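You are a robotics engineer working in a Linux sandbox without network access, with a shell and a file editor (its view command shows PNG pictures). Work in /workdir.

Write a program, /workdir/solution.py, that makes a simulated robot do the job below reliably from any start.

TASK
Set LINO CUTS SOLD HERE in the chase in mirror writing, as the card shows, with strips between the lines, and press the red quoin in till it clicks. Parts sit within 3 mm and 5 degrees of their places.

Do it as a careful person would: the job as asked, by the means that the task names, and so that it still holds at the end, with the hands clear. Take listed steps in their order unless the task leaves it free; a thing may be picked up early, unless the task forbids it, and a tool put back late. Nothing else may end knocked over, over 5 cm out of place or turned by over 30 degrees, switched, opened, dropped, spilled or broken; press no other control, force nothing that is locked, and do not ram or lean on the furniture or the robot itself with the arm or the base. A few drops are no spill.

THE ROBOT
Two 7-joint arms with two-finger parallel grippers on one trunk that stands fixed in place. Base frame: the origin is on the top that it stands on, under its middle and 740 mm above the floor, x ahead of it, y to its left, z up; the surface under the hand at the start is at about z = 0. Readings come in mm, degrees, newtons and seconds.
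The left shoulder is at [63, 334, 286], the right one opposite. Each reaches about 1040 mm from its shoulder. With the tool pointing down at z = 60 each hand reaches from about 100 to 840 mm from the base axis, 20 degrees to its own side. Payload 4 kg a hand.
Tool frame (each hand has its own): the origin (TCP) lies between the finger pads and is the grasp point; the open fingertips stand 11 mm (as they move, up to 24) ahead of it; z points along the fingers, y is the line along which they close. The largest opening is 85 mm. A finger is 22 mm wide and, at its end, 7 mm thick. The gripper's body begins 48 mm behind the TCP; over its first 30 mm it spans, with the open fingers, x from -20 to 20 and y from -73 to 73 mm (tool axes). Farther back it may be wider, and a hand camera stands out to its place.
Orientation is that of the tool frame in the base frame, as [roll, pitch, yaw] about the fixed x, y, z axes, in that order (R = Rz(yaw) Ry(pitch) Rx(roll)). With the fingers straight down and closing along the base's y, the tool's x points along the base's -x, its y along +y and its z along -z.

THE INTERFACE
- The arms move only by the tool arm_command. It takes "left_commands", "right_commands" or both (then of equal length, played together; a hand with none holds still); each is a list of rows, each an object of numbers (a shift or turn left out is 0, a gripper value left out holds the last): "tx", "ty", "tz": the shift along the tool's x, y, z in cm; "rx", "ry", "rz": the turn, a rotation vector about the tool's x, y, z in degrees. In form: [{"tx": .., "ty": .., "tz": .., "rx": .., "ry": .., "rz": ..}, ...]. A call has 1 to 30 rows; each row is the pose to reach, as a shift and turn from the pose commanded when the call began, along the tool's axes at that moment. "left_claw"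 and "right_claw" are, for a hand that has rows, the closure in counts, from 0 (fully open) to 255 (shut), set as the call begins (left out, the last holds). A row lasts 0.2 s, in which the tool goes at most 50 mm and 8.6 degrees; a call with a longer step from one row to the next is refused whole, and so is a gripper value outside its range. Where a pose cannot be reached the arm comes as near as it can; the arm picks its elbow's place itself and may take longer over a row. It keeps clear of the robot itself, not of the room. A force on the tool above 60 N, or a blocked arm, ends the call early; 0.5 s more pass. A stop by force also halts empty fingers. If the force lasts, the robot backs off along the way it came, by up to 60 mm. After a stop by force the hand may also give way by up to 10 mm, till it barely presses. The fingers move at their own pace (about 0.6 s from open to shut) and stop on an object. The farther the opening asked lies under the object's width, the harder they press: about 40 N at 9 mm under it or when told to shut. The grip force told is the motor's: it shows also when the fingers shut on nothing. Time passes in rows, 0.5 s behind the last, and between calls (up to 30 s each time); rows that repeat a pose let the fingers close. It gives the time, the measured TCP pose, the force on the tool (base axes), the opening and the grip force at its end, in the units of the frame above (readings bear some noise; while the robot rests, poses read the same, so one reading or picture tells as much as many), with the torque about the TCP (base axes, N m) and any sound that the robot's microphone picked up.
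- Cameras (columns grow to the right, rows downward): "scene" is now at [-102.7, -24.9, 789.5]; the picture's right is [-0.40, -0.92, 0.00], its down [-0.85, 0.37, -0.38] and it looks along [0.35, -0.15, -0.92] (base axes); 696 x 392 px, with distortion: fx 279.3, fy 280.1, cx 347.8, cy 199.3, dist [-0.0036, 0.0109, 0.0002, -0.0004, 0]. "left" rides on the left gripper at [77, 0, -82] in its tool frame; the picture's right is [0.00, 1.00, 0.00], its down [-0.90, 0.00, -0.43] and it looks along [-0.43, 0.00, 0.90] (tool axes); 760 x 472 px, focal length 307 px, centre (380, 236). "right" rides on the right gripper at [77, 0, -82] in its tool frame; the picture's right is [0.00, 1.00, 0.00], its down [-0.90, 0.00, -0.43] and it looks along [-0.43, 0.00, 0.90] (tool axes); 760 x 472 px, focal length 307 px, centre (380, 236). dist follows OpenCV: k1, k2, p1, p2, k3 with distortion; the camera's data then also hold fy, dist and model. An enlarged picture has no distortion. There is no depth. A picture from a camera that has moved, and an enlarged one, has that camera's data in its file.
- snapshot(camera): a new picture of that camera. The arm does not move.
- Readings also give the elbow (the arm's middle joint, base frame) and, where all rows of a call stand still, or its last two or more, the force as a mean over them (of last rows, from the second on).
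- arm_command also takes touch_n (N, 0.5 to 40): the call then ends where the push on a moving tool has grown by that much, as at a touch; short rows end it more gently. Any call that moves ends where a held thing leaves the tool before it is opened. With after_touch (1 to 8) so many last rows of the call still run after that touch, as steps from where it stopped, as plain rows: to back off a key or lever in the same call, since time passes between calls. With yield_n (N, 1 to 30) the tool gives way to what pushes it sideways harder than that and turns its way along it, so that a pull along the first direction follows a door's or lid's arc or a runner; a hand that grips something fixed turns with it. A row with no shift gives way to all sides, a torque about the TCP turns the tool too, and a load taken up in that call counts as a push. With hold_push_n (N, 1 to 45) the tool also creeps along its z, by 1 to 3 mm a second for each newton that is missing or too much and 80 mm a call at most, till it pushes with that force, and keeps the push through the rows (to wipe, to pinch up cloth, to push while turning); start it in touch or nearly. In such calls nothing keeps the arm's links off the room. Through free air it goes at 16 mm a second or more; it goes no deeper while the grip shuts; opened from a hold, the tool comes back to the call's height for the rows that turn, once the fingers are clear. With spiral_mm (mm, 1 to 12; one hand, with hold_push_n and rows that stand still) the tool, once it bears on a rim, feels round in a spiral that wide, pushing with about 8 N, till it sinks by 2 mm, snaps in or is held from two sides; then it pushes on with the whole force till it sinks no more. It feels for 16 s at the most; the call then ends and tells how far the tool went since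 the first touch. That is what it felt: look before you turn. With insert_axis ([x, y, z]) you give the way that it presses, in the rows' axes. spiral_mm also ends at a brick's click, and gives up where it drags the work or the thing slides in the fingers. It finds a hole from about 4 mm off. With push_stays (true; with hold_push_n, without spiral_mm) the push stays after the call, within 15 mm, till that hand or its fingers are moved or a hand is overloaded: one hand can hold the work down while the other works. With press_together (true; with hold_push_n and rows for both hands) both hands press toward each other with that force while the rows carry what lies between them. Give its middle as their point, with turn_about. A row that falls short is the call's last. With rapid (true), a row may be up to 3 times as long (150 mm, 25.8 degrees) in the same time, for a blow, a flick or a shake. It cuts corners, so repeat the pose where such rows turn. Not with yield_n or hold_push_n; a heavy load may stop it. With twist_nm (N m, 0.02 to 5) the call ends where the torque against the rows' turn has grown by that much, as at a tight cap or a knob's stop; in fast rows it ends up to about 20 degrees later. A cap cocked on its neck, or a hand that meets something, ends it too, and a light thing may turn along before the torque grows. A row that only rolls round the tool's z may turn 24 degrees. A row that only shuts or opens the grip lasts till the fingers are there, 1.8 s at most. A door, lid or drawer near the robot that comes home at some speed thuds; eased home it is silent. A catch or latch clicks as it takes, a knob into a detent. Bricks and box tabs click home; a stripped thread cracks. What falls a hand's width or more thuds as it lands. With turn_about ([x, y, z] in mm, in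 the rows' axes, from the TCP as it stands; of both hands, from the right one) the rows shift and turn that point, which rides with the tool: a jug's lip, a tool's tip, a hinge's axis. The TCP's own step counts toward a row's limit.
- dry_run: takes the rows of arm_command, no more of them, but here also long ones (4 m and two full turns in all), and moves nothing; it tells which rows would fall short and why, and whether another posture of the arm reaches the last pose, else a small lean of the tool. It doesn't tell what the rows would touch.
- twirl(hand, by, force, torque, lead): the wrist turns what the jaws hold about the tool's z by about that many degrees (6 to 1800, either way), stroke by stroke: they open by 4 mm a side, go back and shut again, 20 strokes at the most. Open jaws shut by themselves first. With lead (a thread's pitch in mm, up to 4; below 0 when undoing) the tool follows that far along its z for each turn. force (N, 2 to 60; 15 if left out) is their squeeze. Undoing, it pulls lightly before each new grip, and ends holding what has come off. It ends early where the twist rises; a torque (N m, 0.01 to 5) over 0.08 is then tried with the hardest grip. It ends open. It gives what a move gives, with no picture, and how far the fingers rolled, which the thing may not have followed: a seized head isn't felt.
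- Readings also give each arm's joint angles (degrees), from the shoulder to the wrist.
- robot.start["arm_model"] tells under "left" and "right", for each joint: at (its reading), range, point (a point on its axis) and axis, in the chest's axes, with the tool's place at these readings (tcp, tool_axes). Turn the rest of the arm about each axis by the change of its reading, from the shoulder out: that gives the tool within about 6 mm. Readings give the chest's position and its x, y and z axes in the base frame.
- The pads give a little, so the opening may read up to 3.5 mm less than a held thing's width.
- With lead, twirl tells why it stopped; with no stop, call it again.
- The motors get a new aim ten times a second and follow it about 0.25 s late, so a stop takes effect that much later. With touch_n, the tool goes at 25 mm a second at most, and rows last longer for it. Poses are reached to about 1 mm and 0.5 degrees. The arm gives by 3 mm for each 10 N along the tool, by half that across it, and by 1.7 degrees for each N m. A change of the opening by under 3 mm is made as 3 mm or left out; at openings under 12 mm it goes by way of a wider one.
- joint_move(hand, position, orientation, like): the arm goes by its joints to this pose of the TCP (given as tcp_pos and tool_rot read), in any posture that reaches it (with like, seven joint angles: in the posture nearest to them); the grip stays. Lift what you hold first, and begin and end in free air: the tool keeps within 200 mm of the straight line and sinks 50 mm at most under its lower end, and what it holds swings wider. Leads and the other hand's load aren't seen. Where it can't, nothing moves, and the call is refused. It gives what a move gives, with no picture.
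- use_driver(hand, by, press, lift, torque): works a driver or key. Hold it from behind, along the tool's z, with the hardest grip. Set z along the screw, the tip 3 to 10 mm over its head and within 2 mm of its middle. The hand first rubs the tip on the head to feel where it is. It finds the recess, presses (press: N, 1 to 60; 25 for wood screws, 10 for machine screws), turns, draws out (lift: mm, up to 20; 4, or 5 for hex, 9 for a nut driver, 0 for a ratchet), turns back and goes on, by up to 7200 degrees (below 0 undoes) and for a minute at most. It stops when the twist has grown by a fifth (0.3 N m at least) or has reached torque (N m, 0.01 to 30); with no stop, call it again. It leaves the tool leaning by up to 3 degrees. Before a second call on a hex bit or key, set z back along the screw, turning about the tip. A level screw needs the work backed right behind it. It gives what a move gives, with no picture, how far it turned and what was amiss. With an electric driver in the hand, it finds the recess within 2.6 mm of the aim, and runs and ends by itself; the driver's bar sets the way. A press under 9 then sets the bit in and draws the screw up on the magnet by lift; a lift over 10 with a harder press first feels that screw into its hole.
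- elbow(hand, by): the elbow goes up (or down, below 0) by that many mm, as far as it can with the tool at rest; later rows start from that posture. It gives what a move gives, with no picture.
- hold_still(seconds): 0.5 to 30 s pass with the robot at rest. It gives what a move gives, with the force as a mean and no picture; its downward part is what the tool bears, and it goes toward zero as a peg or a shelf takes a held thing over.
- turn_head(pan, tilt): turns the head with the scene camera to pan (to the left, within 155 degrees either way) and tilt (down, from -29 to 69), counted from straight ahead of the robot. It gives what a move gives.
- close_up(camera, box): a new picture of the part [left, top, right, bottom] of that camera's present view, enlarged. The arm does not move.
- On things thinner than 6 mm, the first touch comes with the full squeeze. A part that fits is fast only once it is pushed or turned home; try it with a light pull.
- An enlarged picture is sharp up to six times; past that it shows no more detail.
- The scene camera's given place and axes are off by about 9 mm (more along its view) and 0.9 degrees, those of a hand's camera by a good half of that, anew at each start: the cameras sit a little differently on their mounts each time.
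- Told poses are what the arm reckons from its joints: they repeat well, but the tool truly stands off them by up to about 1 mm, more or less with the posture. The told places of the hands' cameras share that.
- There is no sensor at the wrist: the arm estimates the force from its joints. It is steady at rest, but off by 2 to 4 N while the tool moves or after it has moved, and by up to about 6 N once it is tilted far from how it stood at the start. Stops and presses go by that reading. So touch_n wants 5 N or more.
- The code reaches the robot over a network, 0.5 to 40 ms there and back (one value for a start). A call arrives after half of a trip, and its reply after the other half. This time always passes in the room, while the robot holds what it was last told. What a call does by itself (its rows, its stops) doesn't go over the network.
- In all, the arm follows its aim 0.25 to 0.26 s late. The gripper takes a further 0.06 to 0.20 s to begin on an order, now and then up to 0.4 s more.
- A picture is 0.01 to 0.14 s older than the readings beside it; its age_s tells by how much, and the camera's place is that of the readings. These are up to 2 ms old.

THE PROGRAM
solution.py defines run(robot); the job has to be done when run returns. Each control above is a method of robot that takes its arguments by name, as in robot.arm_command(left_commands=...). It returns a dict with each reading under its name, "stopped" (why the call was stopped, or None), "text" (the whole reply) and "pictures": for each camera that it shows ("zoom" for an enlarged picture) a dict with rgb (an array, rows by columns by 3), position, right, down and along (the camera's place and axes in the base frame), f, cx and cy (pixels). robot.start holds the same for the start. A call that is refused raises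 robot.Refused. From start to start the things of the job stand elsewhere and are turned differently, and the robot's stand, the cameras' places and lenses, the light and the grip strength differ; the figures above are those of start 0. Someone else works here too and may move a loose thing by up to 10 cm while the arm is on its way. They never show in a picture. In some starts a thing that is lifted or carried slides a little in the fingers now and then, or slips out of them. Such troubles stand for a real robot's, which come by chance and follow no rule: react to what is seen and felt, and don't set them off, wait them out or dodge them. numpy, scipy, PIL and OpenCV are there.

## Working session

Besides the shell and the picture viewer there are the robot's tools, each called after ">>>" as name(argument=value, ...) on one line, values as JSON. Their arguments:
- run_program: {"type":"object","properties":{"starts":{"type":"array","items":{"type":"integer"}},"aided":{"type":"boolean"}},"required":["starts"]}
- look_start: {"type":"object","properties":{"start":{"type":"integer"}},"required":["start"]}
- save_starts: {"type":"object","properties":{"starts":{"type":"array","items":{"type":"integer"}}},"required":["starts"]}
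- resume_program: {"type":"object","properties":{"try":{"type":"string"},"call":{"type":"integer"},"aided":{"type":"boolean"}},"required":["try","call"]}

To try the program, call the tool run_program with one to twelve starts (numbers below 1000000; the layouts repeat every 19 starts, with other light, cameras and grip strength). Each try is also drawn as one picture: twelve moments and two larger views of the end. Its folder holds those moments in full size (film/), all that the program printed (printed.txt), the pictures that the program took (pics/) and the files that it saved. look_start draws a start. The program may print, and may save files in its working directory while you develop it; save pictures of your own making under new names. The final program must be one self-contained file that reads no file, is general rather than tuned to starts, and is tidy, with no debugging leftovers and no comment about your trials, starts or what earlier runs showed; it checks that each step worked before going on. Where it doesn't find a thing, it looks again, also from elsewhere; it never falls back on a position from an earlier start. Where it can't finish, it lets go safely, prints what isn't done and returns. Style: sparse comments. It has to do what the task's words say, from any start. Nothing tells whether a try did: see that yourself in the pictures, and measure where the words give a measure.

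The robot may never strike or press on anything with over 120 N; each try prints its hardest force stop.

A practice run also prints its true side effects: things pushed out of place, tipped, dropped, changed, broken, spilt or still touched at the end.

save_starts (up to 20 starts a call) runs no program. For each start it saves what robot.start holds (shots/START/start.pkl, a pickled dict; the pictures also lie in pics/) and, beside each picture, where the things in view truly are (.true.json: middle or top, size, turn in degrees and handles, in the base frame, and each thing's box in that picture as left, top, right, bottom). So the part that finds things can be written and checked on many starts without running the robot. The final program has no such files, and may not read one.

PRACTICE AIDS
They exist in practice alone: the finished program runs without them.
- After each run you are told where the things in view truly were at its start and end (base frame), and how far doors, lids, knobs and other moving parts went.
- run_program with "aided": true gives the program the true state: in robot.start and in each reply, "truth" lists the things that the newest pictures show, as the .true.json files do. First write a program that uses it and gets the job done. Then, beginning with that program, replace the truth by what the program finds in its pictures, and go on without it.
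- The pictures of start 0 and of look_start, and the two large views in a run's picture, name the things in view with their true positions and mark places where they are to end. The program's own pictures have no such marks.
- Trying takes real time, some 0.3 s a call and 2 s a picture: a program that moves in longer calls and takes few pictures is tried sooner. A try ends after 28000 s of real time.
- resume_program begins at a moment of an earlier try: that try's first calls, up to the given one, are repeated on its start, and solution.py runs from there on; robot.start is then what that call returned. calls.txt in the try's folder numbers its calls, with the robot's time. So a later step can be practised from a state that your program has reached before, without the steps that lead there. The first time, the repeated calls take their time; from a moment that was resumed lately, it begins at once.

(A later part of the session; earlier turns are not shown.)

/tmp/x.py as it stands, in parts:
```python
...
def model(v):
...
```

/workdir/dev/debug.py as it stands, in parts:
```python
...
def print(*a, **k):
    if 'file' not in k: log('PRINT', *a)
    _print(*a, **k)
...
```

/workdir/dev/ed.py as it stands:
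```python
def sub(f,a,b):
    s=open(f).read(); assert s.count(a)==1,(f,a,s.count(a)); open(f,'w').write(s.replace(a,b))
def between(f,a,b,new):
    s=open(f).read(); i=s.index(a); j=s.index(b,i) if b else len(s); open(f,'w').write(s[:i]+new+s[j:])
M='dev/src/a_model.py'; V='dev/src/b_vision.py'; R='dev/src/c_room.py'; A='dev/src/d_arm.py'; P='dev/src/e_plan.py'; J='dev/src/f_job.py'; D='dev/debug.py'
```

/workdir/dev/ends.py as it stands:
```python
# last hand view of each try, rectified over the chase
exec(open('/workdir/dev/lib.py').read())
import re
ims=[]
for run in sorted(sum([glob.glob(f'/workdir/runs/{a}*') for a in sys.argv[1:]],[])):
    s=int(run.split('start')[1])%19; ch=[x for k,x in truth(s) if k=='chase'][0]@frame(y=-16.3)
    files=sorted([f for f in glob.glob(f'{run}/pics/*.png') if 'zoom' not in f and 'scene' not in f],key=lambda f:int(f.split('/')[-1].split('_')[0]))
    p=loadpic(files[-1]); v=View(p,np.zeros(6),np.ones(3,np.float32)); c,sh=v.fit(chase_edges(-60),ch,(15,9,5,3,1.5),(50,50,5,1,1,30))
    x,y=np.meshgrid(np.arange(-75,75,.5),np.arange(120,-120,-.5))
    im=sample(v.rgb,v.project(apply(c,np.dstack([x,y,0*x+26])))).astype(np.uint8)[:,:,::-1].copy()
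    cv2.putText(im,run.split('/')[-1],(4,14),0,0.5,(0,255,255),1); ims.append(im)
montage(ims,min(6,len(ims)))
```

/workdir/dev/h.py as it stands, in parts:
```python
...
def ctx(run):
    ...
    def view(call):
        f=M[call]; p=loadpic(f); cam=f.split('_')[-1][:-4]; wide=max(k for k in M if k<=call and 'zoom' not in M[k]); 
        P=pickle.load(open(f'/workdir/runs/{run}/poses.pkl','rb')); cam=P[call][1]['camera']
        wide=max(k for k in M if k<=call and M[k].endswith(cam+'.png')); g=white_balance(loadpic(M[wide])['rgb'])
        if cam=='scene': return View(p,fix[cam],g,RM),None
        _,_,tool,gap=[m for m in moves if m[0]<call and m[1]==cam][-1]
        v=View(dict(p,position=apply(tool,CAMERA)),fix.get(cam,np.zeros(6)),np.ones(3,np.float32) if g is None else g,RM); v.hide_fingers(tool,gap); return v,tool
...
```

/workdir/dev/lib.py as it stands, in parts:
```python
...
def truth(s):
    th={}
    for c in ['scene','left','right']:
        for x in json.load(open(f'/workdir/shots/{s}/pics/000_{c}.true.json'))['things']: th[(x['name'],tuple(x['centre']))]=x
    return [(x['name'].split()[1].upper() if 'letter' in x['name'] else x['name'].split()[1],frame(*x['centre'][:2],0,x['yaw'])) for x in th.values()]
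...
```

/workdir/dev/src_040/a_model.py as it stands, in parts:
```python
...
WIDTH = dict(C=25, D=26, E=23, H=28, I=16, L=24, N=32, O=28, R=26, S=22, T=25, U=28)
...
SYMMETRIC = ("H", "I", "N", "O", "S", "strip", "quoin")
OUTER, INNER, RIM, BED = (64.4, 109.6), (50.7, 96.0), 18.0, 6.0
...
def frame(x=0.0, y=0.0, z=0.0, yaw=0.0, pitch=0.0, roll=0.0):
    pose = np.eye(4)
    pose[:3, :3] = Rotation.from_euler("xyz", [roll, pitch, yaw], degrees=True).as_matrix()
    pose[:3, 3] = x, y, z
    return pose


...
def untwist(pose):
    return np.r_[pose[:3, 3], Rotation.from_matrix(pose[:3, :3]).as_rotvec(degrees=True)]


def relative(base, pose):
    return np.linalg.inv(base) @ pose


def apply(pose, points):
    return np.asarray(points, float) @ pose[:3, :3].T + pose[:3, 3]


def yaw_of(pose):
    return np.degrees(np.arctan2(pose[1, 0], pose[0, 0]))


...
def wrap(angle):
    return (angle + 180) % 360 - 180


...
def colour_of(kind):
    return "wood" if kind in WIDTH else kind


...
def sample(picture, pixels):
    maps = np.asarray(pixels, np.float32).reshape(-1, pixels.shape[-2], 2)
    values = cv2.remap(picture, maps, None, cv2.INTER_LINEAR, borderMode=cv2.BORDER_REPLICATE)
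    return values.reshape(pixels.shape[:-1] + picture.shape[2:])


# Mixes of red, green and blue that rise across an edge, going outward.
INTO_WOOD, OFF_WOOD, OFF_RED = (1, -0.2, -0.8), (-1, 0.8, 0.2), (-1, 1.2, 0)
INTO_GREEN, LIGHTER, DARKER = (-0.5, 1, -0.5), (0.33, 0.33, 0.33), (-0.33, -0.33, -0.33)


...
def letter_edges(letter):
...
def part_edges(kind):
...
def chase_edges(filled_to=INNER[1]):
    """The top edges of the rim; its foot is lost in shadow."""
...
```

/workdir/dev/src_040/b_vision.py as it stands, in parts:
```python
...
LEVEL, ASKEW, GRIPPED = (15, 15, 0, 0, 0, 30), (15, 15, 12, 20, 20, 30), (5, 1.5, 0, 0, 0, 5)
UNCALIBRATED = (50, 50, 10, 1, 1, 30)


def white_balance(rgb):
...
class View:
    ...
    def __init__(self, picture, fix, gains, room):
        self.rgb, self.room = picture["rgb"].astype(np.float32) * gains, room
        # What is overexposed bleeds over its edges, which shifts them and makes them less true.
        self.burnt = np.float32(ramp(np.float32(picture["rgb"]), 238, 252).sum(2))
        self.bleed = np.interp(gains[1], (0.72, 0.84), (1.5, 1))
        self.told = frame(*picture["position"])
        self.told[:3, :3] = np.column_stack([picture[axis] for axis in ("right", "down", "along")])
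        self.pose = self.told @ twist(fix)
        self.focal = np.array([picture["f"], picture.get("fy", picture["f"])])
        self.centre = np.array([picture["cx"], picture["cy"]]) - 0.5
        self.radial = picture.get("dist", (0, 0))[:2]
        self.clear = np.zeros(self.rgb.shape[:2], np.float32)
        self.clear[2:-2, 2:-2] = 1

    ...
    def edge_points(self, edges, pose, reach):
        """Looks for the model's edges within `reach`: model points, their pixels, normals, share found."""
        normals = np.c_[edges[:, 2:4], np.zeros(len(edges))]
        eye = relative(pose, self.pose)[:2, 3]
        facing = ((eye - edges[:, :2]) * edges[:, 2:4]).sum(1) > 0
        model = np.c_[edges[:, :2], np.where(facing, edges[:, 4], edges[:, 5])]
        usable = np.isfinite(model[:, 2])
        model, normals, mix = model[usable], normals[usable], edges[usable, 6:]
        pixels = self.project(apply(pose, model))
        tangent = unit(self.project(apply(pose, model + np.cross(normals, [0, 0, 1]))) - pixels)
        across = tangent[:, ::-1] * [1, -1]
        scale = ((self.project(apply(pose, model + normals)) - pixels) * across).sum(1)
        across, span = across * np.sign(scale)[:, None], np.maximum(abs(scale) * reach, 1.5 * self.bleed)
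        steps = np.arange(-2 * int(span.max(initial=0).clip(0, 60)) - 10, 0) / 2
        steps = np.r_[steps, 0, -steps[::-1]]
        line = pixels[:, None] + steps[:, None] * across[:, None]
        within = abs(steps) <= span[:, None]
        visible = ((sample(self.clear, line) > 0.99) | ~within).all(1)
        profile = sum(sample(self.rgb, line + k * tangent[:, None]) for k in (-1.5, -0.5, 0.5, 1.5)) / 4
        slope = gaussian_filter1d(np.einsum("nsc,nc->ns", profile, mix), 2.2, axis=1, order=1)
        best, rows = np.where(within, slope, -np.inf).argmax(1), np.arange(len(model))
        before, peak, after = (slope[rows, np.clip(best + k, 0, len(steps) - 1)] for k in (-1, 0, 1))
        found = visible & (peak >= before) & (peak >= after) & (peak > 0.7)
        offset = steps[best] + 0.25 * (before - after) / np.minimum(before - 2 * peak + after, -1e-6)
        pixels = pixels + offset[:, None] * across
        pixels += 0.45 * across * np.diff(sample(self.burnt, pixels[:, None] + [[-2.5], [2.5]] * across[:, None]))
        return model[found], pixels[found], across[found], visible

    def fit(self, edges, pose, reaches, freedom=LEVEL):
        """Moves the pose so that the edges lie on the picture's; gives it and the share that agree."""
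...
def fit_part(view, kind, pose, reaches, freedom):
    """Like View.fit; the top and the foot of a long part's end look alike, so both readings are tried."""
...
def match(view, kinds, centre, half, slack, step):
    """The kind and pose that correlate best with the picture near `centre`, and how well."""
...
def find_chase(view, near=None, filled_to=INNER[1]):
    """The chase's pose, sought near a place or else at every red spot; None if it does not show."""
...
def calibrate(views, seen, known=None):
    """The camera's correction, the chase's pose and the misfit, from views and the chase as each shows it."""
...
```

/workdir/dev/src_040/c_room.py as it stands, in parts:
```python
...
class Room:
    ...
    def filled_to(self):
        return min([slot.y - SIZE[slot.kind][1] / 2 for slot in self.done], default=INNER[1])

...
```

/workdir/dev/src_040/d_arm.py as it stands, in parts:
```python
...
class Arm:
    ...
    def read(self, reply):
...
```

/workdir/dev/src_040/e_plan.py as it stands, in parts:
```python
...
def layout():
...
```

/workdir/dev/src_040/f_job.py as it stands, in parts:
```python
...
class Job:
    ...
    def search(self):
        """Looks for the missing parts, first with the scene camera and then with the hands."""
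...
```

```bash
cd /workdir && python3 - <<'E'
exec(open('dev/ed.py').read())
sub(V,'''        self.rgb, self.room = picture["rgb"].astype(np.float32) * gains, room
''','''        self.rgb, self.room = picture["rgb"].astype(np.float32) * gains, room
        # A blurred edge is steepest at its true place only in linear light.
        self.light = 128 * (self.rgb / 128) ** GAMMA / GAMMA
''')
sub(V,'''profile = sum(sample(self.rgb, line''','''profile = sum(sample(self.light, line''')
sub(V,'''UNCALIBRATED = (50, 50, 10, 1, 1, 30)
''','''UNCALIBRATED = (50, 50, 10, 1, 1, 30)
GAMMA = 1.8
''')
E
cat > dev/t85.py <<'E'
# calibration with and without linear light
exec(open('/workdir/dev/h.py').read())
def tchase(s):
    for k,P in truth(s):
        if 'chase' in k or k=='steel': return P
    return None
runs=sorted(r for r in __import__('os').listdir('/workdir/runs') if r.startswith('040'))
for run in runs:
    c=ctx(run); s=int(run.split('start')[1]); 
    T=[x for cam in ('scene','left','right') for x in json.load(open(f'/workdir/shots/{s}/pics/000_{cam}.true.json'))['things'] if 'chase' in x['name']]
    T=frame(*T[0]['centre'][:2],0,T[0]['yaw']) if T else None
    if T is not None:
        T=min((T@frame(yaw=y)@frame(y=-16.3) for y in (0,90,180,270)),key=lambda P:abs(wrap(yaw_of(P)-yaw_of(c['chase']))))
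    spans=[];a=None
    for l in c['L']:
        if m:=re.match(r'\[(\d+) \d+s\] calibrate_hand (left|right)',l): a=(m[2],int(m[1]))
        if m:=re.match(r'\[(\d+) \d+s\] calibrate_hand ->',l): spans.append((*a,int(m[1])))
    for side,a,b in spans[-2:]:
        out=[]
        for GAMMA in map(float,sys.argv[1:]):
            views=[];seen=[]
            for k in c['M']:
                if a<k<=b:
                    v,_=c['view'](k); v.pose=v.told.copy(); ch=find_chase(v,c['chase'])
                    if ch is not None: views.append(v); seen.append(ch)
            if len(views)<3: out.append('few'); continue
            fix,ch,mis=calibrate(views,seen)
            sh=[v.fit(chase_edges(),ch,(2,1.2),(5,5,.3,.3,.3,3))[1] for v in views]
            out.append(f'g{GAMMA} n{len(views)} err {untwist(relative(T if T is not None else c["chase"],ch))[[0,1,5]].round(1)} z{fix[2]:+.1f} mis {mis:.2f} sh {np.mean(sh):.2f} {min(sh):.2f}')
        print(s,side[0],'T' if T is not None else '-',' | '.join(out),flush=True)
E
time python3 dev/t85.py 1 1.8
```

```text
229 l T g1.0 n5 err [-0.9  0.5 -0.7] z-2.3 mis 0.22 sh 1.00 1.00 | g1.8 n5 err [-0.9  0.6 -0.6] z-2.1 mis 0.22 sh 0.99 0.98
229 r T g1.0 n5 err [-0.1  0.3  0.4] z-8.7 mis 0.38 sh 1.00 1.00 | g1.8 n5 err [-0.1  0.3  0.4] z-8.5 mis 0.39 sh 0.98 0.94
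230 r T g1.0 n5 err [-0.3 -0.3 -0.9] z-0.9 mis 0.27 sh 1.00 1.00 | g1.8 n5 err [-0.3 -0.3 -0.9] z-0.7 mis 0.28 sh 1.00 0.99
231 l T g1.0 n5 err [-1.5 -0.1 -0.3] z-5.4 mis 0.26 sh 0.99 0.95 | g1.8 n5 err [-1.4 -0.1 -0.3] z-5.2 mis 0.27 sh 0.98 0.94
231 r T g1.0 n5 err [-1.5  0.   0.3] z+0.4 mis 0.38 sh 0.99 0.97 | g1.8 n5 err [-1.5 -0.   0.3] z+0.6 mis 0.38 sh 0.99 0.97
232 l T g1.0 n5 err [-0.4  0.6 -0.5] z+7.2 mis 0.21 sh 1.00 1.00 | g1.8 n5 err [-0.3  0.6 -0.5] z+7.3 mis 0.22 sh 1.00 0.99
232 r T g1.0 n5 err [-0.5 -0.3  0.2] z+7.0 mis 0.31 sh 0.98 0.93 | g1.8 n5 err [-0.4 -0.3  0.1] z+7.1 mis 0.31 sh 0.99 0.96
233 l T g1.0 n5 err [ 0.9 -0.7 -0.2] z+3.1 mis 0.17 sh 0.99 0.98 | g1.8 n5 err [ 0.9 -0.7 -0.2] z+3.3 mis 0.19 sh 0.98 0.96
233 r T g1.0 n5 err [0.8 0.1 0.5] z-1.8 mis 0.20 sh 0.99 0.97 | g1.8 n5 err [0.8 0.1 0.7] z-1.5 mis 0.23 sh 0.98 0.95
236 l T g1.0 n5 err [-0.5 -0.4 -0.8] z+1.7 mis 0.21 sh 1.00 1.00 | g1.8 n5 err [-0.5 -0.4 -0.8] z+2.0 mis 0.22 sh 0.99 0.99
236 r T g1.0 n5 err [-0.1  0.2  0.4] z+2.7 mis 0.28 sh 1.00 0.98 | g1.8 n5 err [-0.1  0.2  0.5] z+2.9 mis 0.28 sh 0.99 0.96
239 l T g1.0 n5 err [0.1 0.  0.2] z+0.3 mis 0.45 sh 1.00 1.00 | g1.8 n5 err [ 0.1 -0.   0.1] z+0.4 mis 0.44 sh 1.00 0.99
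239 r T g1.0 n5 err [-0.6  0.7 -0.4] z+0.1 mis 0.28 sh 0.99 0.93 | g1.8 n5 err [-0.6  0.6 -0.2] z+0.2 mis 0.28 sh 0.98 0.90
242 l T g1.0 n5 err [ 0.4  0.6 -0.1] z+7.1 mis 0.29 sh 0.98 0.94 | g1.8 n5 err [ 0.4  0.5 -0.1] z+7.4 mis 0.28 sh 0.98 0.93
242 r T g1.0 n5 err [0.1 0.4 0.4] z-1.0 mis 0.26 sh 1.00 0.99 | g1.8 n5 err [0.1 0.4 0.5] z-0.8 mis 0.27 sh 0.99 0.97
245 r T g1.0 n5 err [ 0.5 -0.2 -0.5] z+1.9 mis 0.23 sh 1.00 0.99 | g1.8 n5 err [ 0.5 -0.3 -0.5] z+2.1 mis 0.24 sh 0.99 0.98
246 l T g1.0 n5 err [-0.9 -0.1 -0.9] z-0.2 mis 0.24 sh 1.00 0.99 | g1.8 n5 err [-0.9 -0.1 -0.8] z-0.0 mis 0.25 sh 0.99 0.97
246 r T g1.0 n5 err [-0.3  1.1 -0.9] z-0.9 mis 0.18 sh 1.00 0.99 | g1.8 n5 err [-0.3  1.  -0.9] z-0.6 mis 0.21 sh 0.99 0.98
247 l T g1.0 n5 err [ 0.  -0.7  0.2] z-2.5 mis 0.25 sh 0.99 0.96 | g1.8 n5 err [ 0.1 -0.7  0.2] z-2.1 mis 0.25 sh 0.99 0.95
247 r T g1.0 n5 err [-0.8 -0.7 -0.8] z+1.3 mis 0.24 sh 0.99 0.97 | g1.8 n5 err [-0.8 -0.7 -0.8] z+1.6 mis 0.27 sh 0.99 0.95
266 l T g1.0 n5 err [-0.6 -1.2 -0.3] z+5.9 mis 0.26 sh 0.99 0.96 | g1.8 n5 err [-0.5 -1.3 -0.2] z+6.2 mis 0.27 sh 0.98 0.94
266 r T g1.0 n5 err [-0.4 -0.8  0.5] z+1.0 mis 0.29 sh 1.00 0.98 | g1.8 n5 err [-0.4 -0.8  0.6] z+1.3 mis 0.30 sh 0.99 0.96
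real	0m40.203s
user	1m13.628s
sys	0m1.935s
```

```bash
cd /workdir && grep -n -B3 -A3 "SET" runs/040_start229/log.txt | cut -c1-170 | sed -n 1,30p; grep -n "HELD" runs/040_start229/log.txt | head -4; cat > dev/t86.py <<'E'
# sits_at / see_chase with and without linear light; false accepts
exec(open('/workdir/dev/h.py').read())
import os
runs=sorted(r for r in os.listdir('/workdir/runs') if r.startswith('040'))[int(sys.argv[1])::2]
def letter_fit(view,kind,place):
    fits=[view.fit(letter_edges(kind), place @ frame(y=-back), (3, 2, 1.2), (5, 5, 0, 0, 0, 3)) for back in (0, 4)]
    pose,share=max(fits,key=lambda f:f[1]); x,y,_,_,_,yaw=abs(untwist(relative(place,pose)))
    return share, x<2.6 and y<2.4 and yaw<(8 if kind in 'COS' else 4.5), untwist(relative(place,pose))[[0,1,5]]
for run in runs:
    c=ctx(run); slots=layout(); n=0; R={}
    ev=[]
    for l in c['L']:
        if m:=re.match(r'\[(\d+) \d+s\]   SET (\w+) .*?(NO)?$',l.rstrip()):
            if n<20 and m[2]==slots[n].kind and not m[3]: ev.append((int(m[1]),n)); n+=1
        if m:=re.search(r'take_stock -> done (\d+)',l): n=int(m[1])
    for GAMMA in (1,1.8):
        chase=c['chase']
        for k,n in ev:
            slot=slots[n]; v,_=c['view'](k); c['room'].done=slots[:n]
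            edges=chase_edges(c['room'].filled_to()); rough,_=v.fit(edges,chase,(6,3)); ch,sh=v.fit(edges,rough,(2,1.2),(5,5,.3,.3,.3,3))
            ends,_,_,vis=v.edge_points(edges[edges[:,3]!=0],ch,1.2)
            chase=frame(*apply(ch,(slot.x,slot.y,RIM))[:2],0,yaw_of(ch))@frame(-slot.x,-slot.y)
            r=R.setdefault(GAMMA,dict(ch=[],ends=[],pos=[],ok=[],flip=[],other=[],empty=[],off=[]))
            r['ch'].append(sh); r['ends'].append(len(ends)/max(vis.sum(),1)); r['pos'].append(np.r_[apply(chase,(slot.x,slot.y,0))[:2],yaw_of(chase)])
            if slot.kind in WIDTH:
                s,g,off=letter_fit(v,slot.kind,chase@slot.pose); r['ok'].append(s); r['off'].append(off)
                if slot.kind not in SYMMETRIC: s,g,_=letter_fit(v,slot.kind,chase@slot.pose@frame(yaw=180)); r['flip'].append(s*g)
                nx=[q for q in slots[n+1:] if q.kind in WIDTH][:1]
                for q in nx: s,g,_=letter_fit(v,q.kind,chase@q.pose); r['empty'].append(s*g)
    for g,r in R.items():
        print(run[9:],f'g{g:.1f} chase {np.mean(r["ch"]):.2f} min {min(r["ch"]):.2f} ends min {min(r["ends"]):.2f} | set {np.mean(r["ok"]):.2f} min {min(r["ok"]):.2f} off {np.mean(r["off"],0)} max {abs(np.array(r["off"])).max(0)} flip max {max(r["flip"],default=0):.2f} empty max {max(r["empty"]):.2f}', 'dpos',abs(np.array(R[1]['pos'])-R[1.8]['pos']).max(0) if g>1 else '',flush=True)
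E
export OMP_NUM_THREADS=1 OPENBLAS_NUM_THREADS=1; (python3 dev/t86.py 0 > /tmp/a.txt 2>&1 & python3 dev/t86.py 1 > /tmp/b.txt 2>&1; wait); cat /tmp/a.txt /tmp/b.txt
```

```text
74-[85 146s]     r 17 {'touch_n': 12} [258.2, 132.0, 43.9] [-179.6, 0.3, -89.2] F [3.3, -1.3, 0.4] gap 30.0 q [  80   45   22   95  -22   44 -138] 
75-[86 147s]     r 3 {'right_claw': 142} [257.8, 132.1, 43.7] [-179.6, 0.3, -89.2] F [1.0, -1.4, 0.1] gap 37.7 q [  80   45   22   95  -22   44 -138] 
76-[87 147s]     r 3  [257.9, 131.5, 65.6] [-179.6, 0.3, -89.2] F [0.5, -0.9, -1.7] gap 38.1 q [  80   43   21   94  -20   46 -139] 
77:[88 148s]   SET L [-0.55 -0.66  0.  ] 0.71 
78-[88 148s] approach right I [432.8 -51.1   0.  175.7] tool [438. -51.  37.  -4.  -0.   0.] open 54
79-[89 150s]     r 19 {'right_claw': 94} [350.1, 37.4, 72.4] [179.6, -0.2, 47.0] F [1.0, -1.2, -0.9] gap 54.0 q [ 41  39 -16 100  16  42 -18] 
80-[90 152s]     r 19 {'right_claw': 94} [438.6, -51.8, 78.7] [179.9, 0.1, 175.8] F [-0.6, -1.7, -0.5] gap 53.6 q [  6  50 -51  99  46  55 101] 
--
92-[102 171s]     r 17 {'touch_n': 12} [258.9, 106.7, 43.8] [-179.8, 0.1, 91.0] F [2.2, -4.2, 2.0] gap 30.0 q [ 74  42  13  99 -14  40  38] 
93-[103 171s]     r 3 {'right_claw': 142} [257.8, 107.9, 43.7] [-179.8, 0.1, 91.0] F [1.0, -1.7, -1.6] gap 37.7 q [ 74  42  13  99 -14  40  37] 
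94-[104 172s]     r 3  [258.1, 107.1, 65.2] [-179.8, 0.1, 91.0] F [0.1, -1.3, -1.0] gap 37.7 q [ 75  40  15  98 -14  43  38] 
95:[105 173s]   SET I [-0.57 -0.43  0.33] 1.0 
96-[105 173s] approach left N [424.9 337.6   0.   13.1] tool [ 425.  338.   37. -167.   -0.   -0.] open 54
97-[106 173s]     r 3  [258.2, 107.6, 78.8] [-179.9, 0.0, 91.0] F [0.7, -1.9, -0.9] gap 37.7 q [ 75  39  15  98 -13  45  37] 
98-[107 176s]     r 17  [498.3, -366.2, 229.3] [-179.8, -0.1, 53.1] F [0.3, -0.8, -0.2] gap 37.7 q [ 19  24  35  95 -15  66  72] 
--
114-[123 200s]     l 17 {'touch_n': 12} [258.6, 89.5, 43.4] [179.8, -0.5, 91.4] F [3.4, 1.1, 3.8] gap 30.0 q [  63   30   16  131  -22   21 -120] 
115-[124 200s]     l 3 {'left_claw': 142} [257.7, 89.6, 43.1] [179.8, -0.4, 91.4] F [0.2, 0.3, 1.5] gap 37.7 q [  63   30   16  132  -22   21 -120] 
116-[125 201s]     l 3  [257.8, 89.5, 65.2] [179.7, -0.4, 91.4] F [-0.7, 1.3, 0.3] gap 37.7 q [  65   27   19  131  -19   25 -122] 
117:[126 201s]   SET N [-0.26 -0.29 -0.15] 0.65 
118-[126 202s] approach left O [ 215.5 -246.     0.    71.2] tool [ 215. -246.   37.   71.    0.    0.] open 54
119-[127 203s]     l 15 {'left_claw': 94} [235.0, -90.6, 72.7] [-179.5, -0.2, -16.4] F [-0.9, 2.1, 0.7] gap 53.6 q [ 61  38 -10 102  10  41 -60] 
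120-[128 205s]     l 14 {'left_claw': 94} [214.5, -246.0, 79.5] [179.9, 0.0, -109.0] F [-0.4, 1.5, 1.0] gap 53.6 q [ 60  56 -32  69  30  63  15] 
--
137-[144 224s]     l 20 {'touch_n': 12} [259.1, 59.1, 43.1] [179.9, 0.1, 91.6] F [1.9, 0.1, 2.2] gap 30.0 q [  68   32   19  127  -26   24 -119] 
138-[145 225s]     l 3 {'left_claw': 142} [258.4, 59.5, 43.1] [179.9, 0.0, 91.6] F [0.7, 0.7, 0.7] gap 38.1 q [  68   32   19  128  -26   24 -119] 
139-[146 225s]     l 3  [258.2, 59.2, 65.0] [179.9, 0.1, 91.5] F [-1.1, 0.0, 0.3] gap 38.1 q [  70   29   22  127  -23   28 -122] 
140:[147 226s]   SET O [-0.48 -0.34 -0.26] 0.86 
141-[147 226s] approach left strip [338.  -65.    0.   79.6] tool [338. -65.  29.  80.  -0.   0.] open 40
142-[148 228s]     l 14 {'left_claw': 136} [300.6, -5.6, 67.5] [-179.9, -0.1, -7.8] F [-0.4, 1.2, 0.8] gap 40.7 q [ 50  34  -6 111   6  35 -52] 
66:[76 130s]   HELD first L [-0.25  0.15 -0.   -0.    0.    0.31] [0.97]
72:[83 142s]   HELD later L [-0.14  0.32 -0.09  0.12  0.09  0.06] [0.72, 0.72, 0.37, 0.44, 0.41, 0.1, 0.0, 0.0]
87:[96 158s]   HELD first I [ 0.23 -0.64  0.    0.   -0.    0.44] [1.0]
90:[100 167s]   HELD later I [ 0.07 -0.   -0.03  0.04 -0.04  0.02] [1.0, 1.0, 0.26, 0.25, 0.13, 0.0, 0.0, 0.0]
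229 g1.0 chase 0.96 min 0.89 ends min 0.90 | set 0.86 min 0.65 off [-0.44 -0.55  0.19] max [1.07 1.23 1.63] flip max 0.72 empty max 0.48 dpos 
229 g1.8 chase 0.93 min 0.80 ends min 0.23 | set 0.95 min 0.80 off [-0.33 -0.56  0.05] max [0.89 1.42 0.59] flip max 0.72 empty max 0.39 dpos [0.95 0.05 0.05]
231 g1.0 chase 0.92 min 0.73 ends min 0.85 | set 0.79 min 0.61 off [-0.7  -0.2   0.28] max [1.36 0.48 1.35] flip max 0.62 empty max 0.35 dpos 
231 g1.8 chase 0.90 min 0.70 ends min 0.77 | set 0.95 min 0.81 off [-0.5  -0.04  0.1 ] max [1.14 0.69 0.66] flip max 0.69 empty max 0.33 dpos [1.14 0.8  0.12]
233 g1.0 chase 0.93 min 0.62 ends min 0.74 | set 0.78 min 0.68 off [-0.58 -0.22  0.59] max [1.72 0.81 5.13] flip max 0.62 empty max 0.46 dpos 
233 g1.8 chase 0.89 min 0.57 ends min 0.73 | set 0.93 min 0.76 off [-0.45 -0.12 -0.1 ] max [1.7  1.11 0.86] flip max 0.68 empty max 0.48 dpos [1.12 1.08 0.48]
239 g1.0 chase 0.97 min 0.92 ends min 0.85 | set 0.83 min 0.21 off [ 0.02 -0.8   0.04] max [1.7  5.32 0.53] flip max 0.65 empty max 0.45 dpos 
239 g1.8 chase 0.94 min 0.86 ends min 0.78 | set 0.87 min 0.24 off [ 0.03 -0.5   0.01] max [1.79 5.33 0.56] flip max 0.66 empty max 0.47 dpos [0.6  0.1  0.07]
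245 g1.0 chase 0.97 min 0.88 ends min 0.87 | set 0.85 min 0.71 off [-0.5  -0.28  0.11] max [1.28 0.56 1.47] flip max 0.72 empty max 0.42 dpos 
245 g1.8 chase 0.93 min 0.82 ends min 0.77 | set 0.93 min 0.77 off [-0.44 -0.2   0.08] max [1.23 0.67 0.46] flip max 0.79 empty max 0.43 dpos [0.11 0.56 0.08]
247 g1.0 chase 0.94 min 0.91 ends min 0.88 | set 0.73 min 0.70 off [-0.36 -0.65  0.68] max [1.28 1.36 1.62] flip max 0.18 empty max 0.12 dpos 
247 g1.8 chase 0.89 min 0.88 ends min 0.84 | set 0.98 min 0.95 off [-0.11 -0.63  0.02] max [0.85 1.3  0.14] flip max 0.20 empty max 0.20 dpos [0.11 0.11 0.03]
230 g1.0 chase 0.96 min 0.85 ends min 0.89 | set 0.91 min 0.79 off [-0.44 -0.12  0.08] max [1.04 0.49 0.51] flip max 0.68 empty max 0.37 dpos 
230 g1.8 chase 0.93 min 0.79 ends min 0.79 | set 0.93 min 0.72 off [-0.31 -0.02  0.03] max [0.93 0.57 0.44] flip max 0.71 empty max 0.42 dpos [0.08 0.67 0.14]
232 g1.0 chase 0.91 min 0.60 ends min 0.79 | set 0.88 min 0.70 off [-0.72 -0.15  0.19] max [1.35 0.35 2.02] flip max 0.63 empty max 0.31 dpos 
232 g1.8 chase 0.89 min 0.70 ends min 0.68 | set 0.90 min 0.72 off [-0.71 -0.07  0.12] max [1.24 1.5  0.52] flip max 0.64 empty max 0.29 dpos [1.34 0.29 0.19]
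236 g1.0 chase 0.98 min 0.89 ends min 0.81 | set 0.83 min 0.62 off [-0.41 -0.26  0.12] max [1.05 0.8  0.67] flip max 0.64 empty max 0.32 dpos 
236 g1.8 chase 0.96 min 0.82 ends min 0.52 | set 0.91 min 0.75 off [-0.32 -0.17  0.11] max [0.9  0.78 0.67] flip max 0.66 empty max 0.30 dpos [0.47 0.09 0.06]
242 g1.0 chase 0.96 min 0.82 ends min 0.78 | set 0.87 min 0.68 off [ 0.19 -0.26  0.22] max [0.88 0.91 2.34] flip max 0.79 empty max 0.42 dpos 
242 g1.8 chase 0.93 min 0.74 ends min 0.68 | set 0.94 min 0.80 off [ 0.14 -0.12 -0.08] max [0.74 0.99 0.8 ] flip max 0.75 empty max 0.42 dpos [1.29 0.19 0.14]
246 g1.0 chase 0.93 min 0.74 ends min 0.85 | set 0.81 min 0.65 off [-0.4  -0.24  0.3 ] max [1.5  1.52 1.11] flip max 0.65 empty max 0.42 dpos 
246 g1.8 chase 0.90 min 0.63 ends min 0.80 | set 0.95 min 0.82 off [-0.23 -0.21  0.11] max [1.86 2.96 0.69] flip max 0.67 empty max 0.42 dpos [1.64 0.96 0.26]
266 g1.0 chase 0.95 min 0.73 ends min 0.78 | set 0.84 min 0.51 off [-0.51 -0.25  0.13] max [1.23 1.28 1.88] flip max 0.71 empty max 0.40 dpos 
266 g1.8 chase 0.92 min 0.77 ends min 0.79 | set 0.94 min 0.77 off [-0.47 -0.21  0.03] max [1.18 1.15 0.56] flip max 0.70 empty max 0.43 dpos [0.77 0.08 0.57]
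```

```bash
cd /workdir && cp dev/src_040/b_vision.py dev/src/b_vision.py && python3 - <<'E'
exec(open('dev/ed.py').read())
sub(M,'''# Mixes of red, green and blue that rise across an edge, going outward.
INTO_WOOD, OFF_WOOD, OFF_RED = (1, -0.2, -0.8), (-1, 0.8, 0.2), (-1, 1.2, 0)
INTO_GREEN, LIGHTER, DARKER = (-0.5, 1, -0.5), (0.33, 0.33, 0.33), (-0.33, -0.33, -0.33)
''','''# Mixes of red, green and blue that rise across an edge, going outward, and the power that the colours are raised to:
# a blurred edge is steepest at its true place in linear light, but a dark one is lost there.
INTO_WOOD, OFF_WOOD, OFF_RED = (1, -0.2, -0.8, 1.8), (-1, 0.8, 0.2, 1.8), (-1, 1.2, 0, 1.8)
INTO_GREEN, LIGHTER, DARKER = (-0.5, 1, -0.5, 1), (0.33, 0.33, 0.33, 1), (-0.33, -0.33, -0.33, 1)
''')
sub(V,'''        model, normals, mix = model[usable], normals[usable], edges[usable, 6:]
''','''        model, normals, mix, power = model[usable], normals[usable], edges[usable, 6:9], edges[usable, 9, None, None]
''')
sub(V,'''        slope = gaussian_filter1d(''','''        profile = 128 * (profile / 128) ** power / power
        slope = gaussian_filter1d(''')
E
cat > dev/t87.py <<'E'
# approach fits and held fits: wood linear or not, red linear or not
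exec(open('/workdir/dev/h.py').read())
import os
D=pickle.load(open('/workdir/dev/set83.pkl','rb'))
def setg(g):
    global INTO_WOOD,OFF_WOOD,OFF_RED
    INTO_WOOD=(*INTO_WOOD[:3],g); OFF_WOOD=(*OFF_WOOD[:3],g); OFF_RED=(*OFF_RED[:3],g); letter_edges.cache_clear(); part_edges.cache_clear()
for i,(run,g) in enumerate(groupby(D,lambda d:d[0])):
    if i%2!=int(sys.argv[1]): continue
    c=ctx(run); R={}; g=list(g)
    for gam in (1,1.8):
        setg(gam)
        for _,k,_,kind,P in g:
            v,_=c['view'](k); pose,sh=fit_part(v,kind,P,(2.5,1.5,1) if kind in WIDTH else (4,2,1.2),LEVEL)
            R.setdefault((colour_of(kind),gam),[]).append((sh,*untwist(relative(P,pose))[[0,1,5]]))
    for col in ('wood','strip','quoin'):
        if (col,1) in R:
            a,b=np.array(R[col,1]),np.array(R[col,1.8])
            print(run[9:],col,len(a),f'sh {a[:,0].mean():.2f}/{a[:,0].min():.2f} -> {b[:,0].mean():.2f}/{b[:,0].min():.2f} moved max',abs(a-b)[:,1:].max(0),end=' | ')
    print(flush=True)
E
export OMP_NUM_THREADS=1 OPENBLAS_NUM_THREADS=1; (python3 dev/t87.py 0 > /tmp/a.txt 2>&1 & python3 dev/t87.py 1 > /tmp/b.txt 2>&1; wait); cat /tmp/a.txt /tmp/b.txt; grep -n "PRINT\|SET.*NO\|take_stock ->" runs/040_start239/log.txt | cut -c1-160
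```

```text
229 wood 20 sh 0.81/0.57 -> 0.90/0.75 moved max [0.5  0.4  0.83] | 229 strip 3 sh 0.93/0.81 -> 0.99/0.97 moved max [0.16 0.2  0.18] | 229 quoin 1 sh 0.85/0.85 -> 0.85/0.85 moved max [0.06 0.1  0.06] | 
231 wood 23 sh 0.82/0.56 -> 0.91/0.71 moved max [0.78 0.18 0.75] | 231 strip 3 sh 0.88/0.69 -> 0.96/0.94 moved max [0.18 0.09 0.1 ] | 231 quoin 1 sh 1.00/1.00 -> 0.96/0.96 moved max [0.06 0.07 0.02] | 
233 wood 25 sh 0.79/0.57 -> 0.90/0.73 moved max [0.62 0.17 0.49] | 233 strip 4 sh 0.87/0.72 -> 0.96/0.94 moved max [0.21 0.23 0.25] | 233 quoin 2 sh 0.97/0.94 -> 0.89/0.85 moved max [0.08 0.13 0.05] | 
239 wood 25 sh 0.88/0.64 -> 0.93/0.74 moved max [0.22 0.12 0.5 ] | 239 strip 3 sh 0.98/0.95 -> 0.98/0.94 moved max [0.08 0.16 0.14] | 239 quoin 1 sh 0.95/0.95 -> 0.85/0.85 moved max [0.02 0.06 0.  ] | 
245 wood 21 sh 0.81/0.70 -> 0.89/0.70 moved max [0.62 0.23 1.37] | 245 strip 3 sh 0.84/0.59 -> 0.95/0.94 moved max [0.19 0.09 0.03] | 245 quoin 2 sh 0.78/0.72 -> 0.77/0.68 moved max [0.15 0.13 0.05] | 
247 wood 6 sh 0.78/0.61 -> 0.92/0.82 moved max [0.35 0.21 0.5 ] | 
230 wood 21 sh 0.88/0.68 -> 0.93/0.80 moved max [0.34 0.23 0.39] | 230 strip 6 sh 0.99/0.98 -> 0.98/0.94 moved max [0.33 0.15 0.13] | 230 quoin 1 sh 0.85/0.85 -> 0.85/0.85 moved max [0.01 0.02 0.  ] | 
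232 wood 21 sh 0.83/0.55 -> 0.92/0.74 moved max [0.78 0.26 1.85] | 232 strip 4 sh 1.00/0.98 -> 1.00/0.98 moved max [0.04 0.13 0.07] | 232 quoin 2 sh 0.87/0.80 -> 0.81/0.78 moved max [0.04 0.13 0.03] | 
236 wood 22 sh 0.83/0.37 -> 0.88/0.44 moved max [0.6  0.1  0.53] | 236 strip 3 sh 0.94/0.86 -> 0.98/0.97 moved max [0.09 0.14 0.14] | 236 quoin 1 sh 0.87/0.87 -> 0.85/0.85 moved max [0.02 0.05 0.05] | 
242 wood 26 sh 0.75/0.60 -> 0.89/0.75 moved max [0.67 0.32 1.48] | 242 strip 4 sh 0.96/0.90 -> 0.98/0.94 moved max [0.18 0.16 0.14] | 242 quoin 1 sh 0.99/0.99 -> 0.98/0.98 moved max [0.1  0.07 0.02] | 
246 wood 22 sh 0.81/0.60 -> 0.89/0.62 moved max [0.62 0.14 1.36] | 246 strip 3 sh 0.94/0.88 -> 0.97/0.94 moved max [0.17 0.18 0.19] | 246 quoin 1 sh 0.86/0.86 -> 0.86/0.86 moved max [0.03 0.02 0.02] | 
266 wood 22 sh 0.81/0.63 -> 0.88/0.73 moved max [0.5  0.11 0.72] | 266 strip 3 sh 0.98/0.94 -> 0.98/0.93 moved max [0.04 0.09 0.1 ] | 266 quoin 1 sh 0.80/0.80 -> 0.70/0.70 moved max [0.28 0.06 0.05] | 
54:[62 121s] PRINT Trying again: the fingers did not close squarely on the L.
69:[74 138s] take_stock -> done 0
124:[126 205s]   SET N [-2.66 -3.26  1.09] 0.69 NO
128:[130 208s]   SET N [-3.02 -3.82  1.28] 1.0 NO
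130:[132 211s]   SET N [-2.69 -3.77  0.9 ] 0.92 NO
132:[133 212s] PRINT Trying again: the N does not sit in its place.
150:[144 224s] take_stock -> done 2
159:[150 230s] PRINT Trying again: the N does not sit well in the fingers.
188:[173 265s] take_stock -> done 2
441:[405 588s] PRINT Trying again: the O slipped out of the fingers.
459:[416 603s] take_stock -> done 11
485:[441 661s] PRINT Trying again: the O slipped out of the fingers.
504:[455 680s] take_stock -> done 11
539:[489 723s] PRINT Trying again: the O slipped out of the fingers.
560:[506 741s] take_stock -> done 11
732:[667 975s] PRINT Trying again: the E slipped out of the fingers.
750:[678 990s] take_stock -> done 18
857:[780 1100s] PRINT Trying again: the E slipped out of the fingers.
872:[790 1111s] take_stock -> done 18
944:[857 1209s] PRINT Trying again: the quoin slipped out of the fingers.
963:[868 1221s] take_stock -> done 19
994:[898 1261s] PRINT Trying again: the quoin slipped out of the fingers.
1017:[913 1280s] take_stock -> done 19
1117:[994 1379s] PRINT Done: the lines are set and the quoin has clicked in.
```

```bash
cd /workdir && sed -i 's/(-1, 1.2, 0, 1.8)/(-1, 1.2, 0, 1.5)/' dev/src/a_model.py && sed -n '46,56p;108,165p' runs/040_start239/log.txt | sed 's/ q \[[^]]*\]//' | cut -c1-190
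```

```text
[55 114s]     r 15 {'right_claw': 94} [259.5, -533.7, 273.2] [179.7, 0.0, -56.5] F [-0.9, 0.6, -1.1] gap 53.9 
[56 116s]     r 14 {'right_claw': 94} [352.9, -357.0, 170.1] [179.9, 0.0, 47.7] F [-0.2, 1.0, -0.3] gap 53.9 
[57 117s]     r 14 {'right_claw': 94} [436.6, -199.9, 78.6] [-179.8, 0.1, 141.1] F [0.9, 0.4, 0.4] gap 53.9 
[58 118s] approach -> True [ 435.8 -201.1    0.   -38.5] slant 0.0
[59 119s]     r 3  [435.4, -200.4, 65.0] [179.8, -0.3, 141.5] F [-0.7, 1.9, -1.0] gap 53.9 
[60 120s]     r 8 {'touch_n': 8} [434.9, -200.4, 36.9] [179.9, -0.3, 141.5] F [-0.3, 0.4, -1.1] gap 53.9 
[61 121s]     r 3 {'right_claw': 201} [434.9, -200.7, 36.7] [179.9, 0.2, 141.5] F [0.0, 1.1, -1.1] gap 18.0 
[62 121s]     r 3 {'right_claw': 94} [434.8, -200.5, 37.6] [179.9, 0.2, 141.5] F [-0.4, 1.9, -0.3] gap 53.9 
[62 121s] PRINT Trying again: the fingers did not close squarely on the L.
[62 121s] take_stock 
[62 121s] empty_hand 
[110 188s]     elbow [  48   42   10   90   -9   49 -116] [447.8, 12.9, 79.1] 
[111 189s] approach -> True [445.4  12.3   0.   97.3] slant 0.0
[112 189s]     r 3  [445.6, 12.7, 64.7] [-179.9, -0.1, -82.3] F [0.9, -0.7, -0.8] gap 53.9 
[113 190s]     r 8 {'touch_n': 8} [445.2, 12.9, 36.0] [-179.9, -0.1, -82.8] F [-1.4, 0.0, -0.8] gap 53.9 
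[114 191s]     r 3 {'right_claw': 201} [445.2, 13.0, 37.1] [-179.9, -0.1, -82.8] F [-1.8, 0.8, -1.4] gap 29.9 
[114 191s] place N
[115 192s]   HELD first N [ 0.01  0.07  0.   -0.   -0.   -0.46] [0.77]
[116 193s]     r 5  [445.2, 13.0, 79.9] [-179.9, -0.1, -82.8] F [-1.1, 0.4, -0.5] gap 29.9 
[117 196s]     r 13  [410.2, -41.6, 78.8] [-180.0, 0.2, 7.5] F [-0.2, 1.4, 0.5] gap 29.9 
[118 198s]     r 13  [378.7, -92.1, 78.7] [-180.0, -0.2, 90.0] F [-0.2, 0.8, -0.7] gap 29.9 
[119 199s]     elbow [ 20  34 -24 113  22  37  33] [378.7, -92.0, 78.8] 
[121 200s]   HELD later N [ 0.06  0.16  0.17  0.01 -0.17  0.11] [0.88, 0.88, 0.13, 0.27, 0.08, 0.08, 0.06, 0.0]
[122 201s]     r 3  [376.9, -92.1, 67.0] [180.0, -0.7, 89.9] F [-0.9, 1.2, -1.2] gap 29.9 
[123 203s]     r 17 {'touch_n': 12} [377.8, -92.5, 47.5] [-179.5, -1.2, 90.9] F [-0.1, -1.0, 0.2] gap 29.9 {'stopped': "stopped in row 16 (right hand): the force on the tool changed by as mu
[124 204s]     r 3 {'right_claw': 142} [377.8, -92.5, 47.4] [-179.4, -1.2, 90.9] F [0.1, -0.7, 0.0] gap 38.0 
[125 205s]     r 3  [377.7, -92.9, 65.3] [-179.5, -1.2, 90.9] F [1.2, 1.2, -2.4] gap 38.0 
[126 205s]   SET N [-2.66 -3.26  1.09] 0.69 NO
[127 206s]     elbow [ 24  34 -17 114  15  33  41] [377.7, -92.7, 65.5] 
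[128 207s]     r 12 {'right_claw': 1} [418.4, -114.7, 116.4] [179.9, -14.9, 150.8] F [-1.5, -0.1, -0.7] gap 84.7 
[129 208s]     elbow [  8  36 -22  99   0  55 124] [418.4, -114.6, 116.3] 
[130 208s]   SET N [-3.02 -3.82  1.28] 1.0 NO
[131 210s]     r 20 {'right_claw': 1} [371.8, -99.8, 124.0] [-179.9, -0.1, 30.8] F [-1.0, 1.1, -0.2] gap 84.7 
[132 211s]   SET N [-2.69 -3.77  0.9 ] 0.92 NO
[133 212s]     r 11  [378.2, -93.0, 80.4] [-179.4, -1.2, 91.1] F [0.3, 0.9, 0.3] gap 84.7 
[133 212s] PRINT Trying again: the N does not sit in its place.
[133 212s] take_stock 
[133 212s] empty_hand 
[134 214s]     r 12  [260.9, -433.7, 244.4] [-179.4, -0.1, 49.4] F [-1.0, 0.2, -0.6] gap 84.7 
[135 215s]     r 11  [163.5, -716.5, 380.0] [-179.9, -0.1, 14.9] F [0.3, 0.4, -1.2] gap 84.7 
[136 216s]     elbow [-44  13  42  81  -9  89 100] [163.8, -716.1, 380.1] 
[137 217s] look_around scene
[139 218s] identify_stray wood [377.5 -91.5  12. ]
[139 218s] identify_stray -> N [379.3 -91.5   6.   90.8] slant 0.0
[139 218s] look_around -> 18 O(214,-471,110) E(432,-302,157) O(354,-298,44) T(163,-270,-123) D(203,-218,-84) H(169,50,92) C(261,95,-98) U(382,149,178) S(463,169,92) R(395,235,-42) S(141,260,
[140 220s]     r 13 {'right_claw': 1} [413.2, -428.1, 263.1] [-179.9, 0.0, 15.0] F [0.0, 0.9, 0.5] gap 85.3 
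[141 221s]     r 13 {'right_claw': 1} [299.4, -100.7, 145.8] [-179.9, 0.0, 14.9] F [-0.8, -0.6, -0.3] gap 84.7 
[142 222s]   SET L [ 0.03 -0.55 -0.15] 0.87 
[142 222s]   SET I [ 0.16 -1.52  0.07] 1.0 
[142 222s] look_around right
[144 224s] identify_stray wood [383.5 -88.5  12. ]
[144 224s] identify_stray -> N [377.9 -91.3   6.   91. ] slant 0.0
[144 224s] look_around -> 18 O(211,-472,111) E(432,-302,157) O(353,-299,44) T(163,-270,-123) D(201,-218,-83) H(168,52,91) C(263,95,-99) U(382,149,178) S(463,169,92) R(395,235,-42) S(141,260,
[144 224s] take_stock -> done 2
[144 224s] approach right N [377.9 -91.3   6.   91. ] tool [378. -91.  43.  91.  -0.  -0.] open 54
[145 226s]     r 16 {'right_claw': 94} [377.0, -91.9, 84.5] [179.9, 0.2, -89.1] F [0.4, 0.1, -1.9] gap 53.9 
[146 227s] approach -> True [378.  -90.5   4.7  90.3] slant 1.8
[147 227s]     r 3  [377.0, -89.9, 69.7] [-179.3, -1.6, -89.6] F [-0.2, 0.5, -0.4] gap 53.9 
[148 228s]     r 8 {'touch_n': 8} [377.4, -89.4, 41.2] [-179.3, -1.6, -89.6] F [0.4, -0.4, -1.0] gap 53.9 
[149 230s]     r 3 {'right_claw': 201} [377.8, -89.8, 41.9] [-179.2, -1.8, -89.7] F [1.2, 0.8, 2.9] gap 29.9 
[149 230s] place N
[150 230s]   HELD first N [-0.  0.  0. -0. -0.  0.] [0.47]
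[150 230s] PRINT Trying again: the N does not sit well in the fingers.
[150 230s] take_stock 
[150 230s] empty_hand 
[151 231s]     r 5  [377.3, -89.6, 79.8] [-179.3, -1.9, -89.6] F [2.5, 0.9, -1.3] gap 29.9 
[152 233s] put_down 
[153 238s]     r 20  [459.0, 7.5, 79.5] [178.9, 0.3, 45.7] F [-0.7, 0.1, -2.0] gap 29.9 
[154 241s]     r 20  [299.4, 25.0, 79.2] [-179.7, -0.4, 179.7] F [-0.2, 0.9, -0.7] gap 29.9 
```

```bash
cd /workdir && python3 dev/ends.py 040
```

```text
(no output)
```

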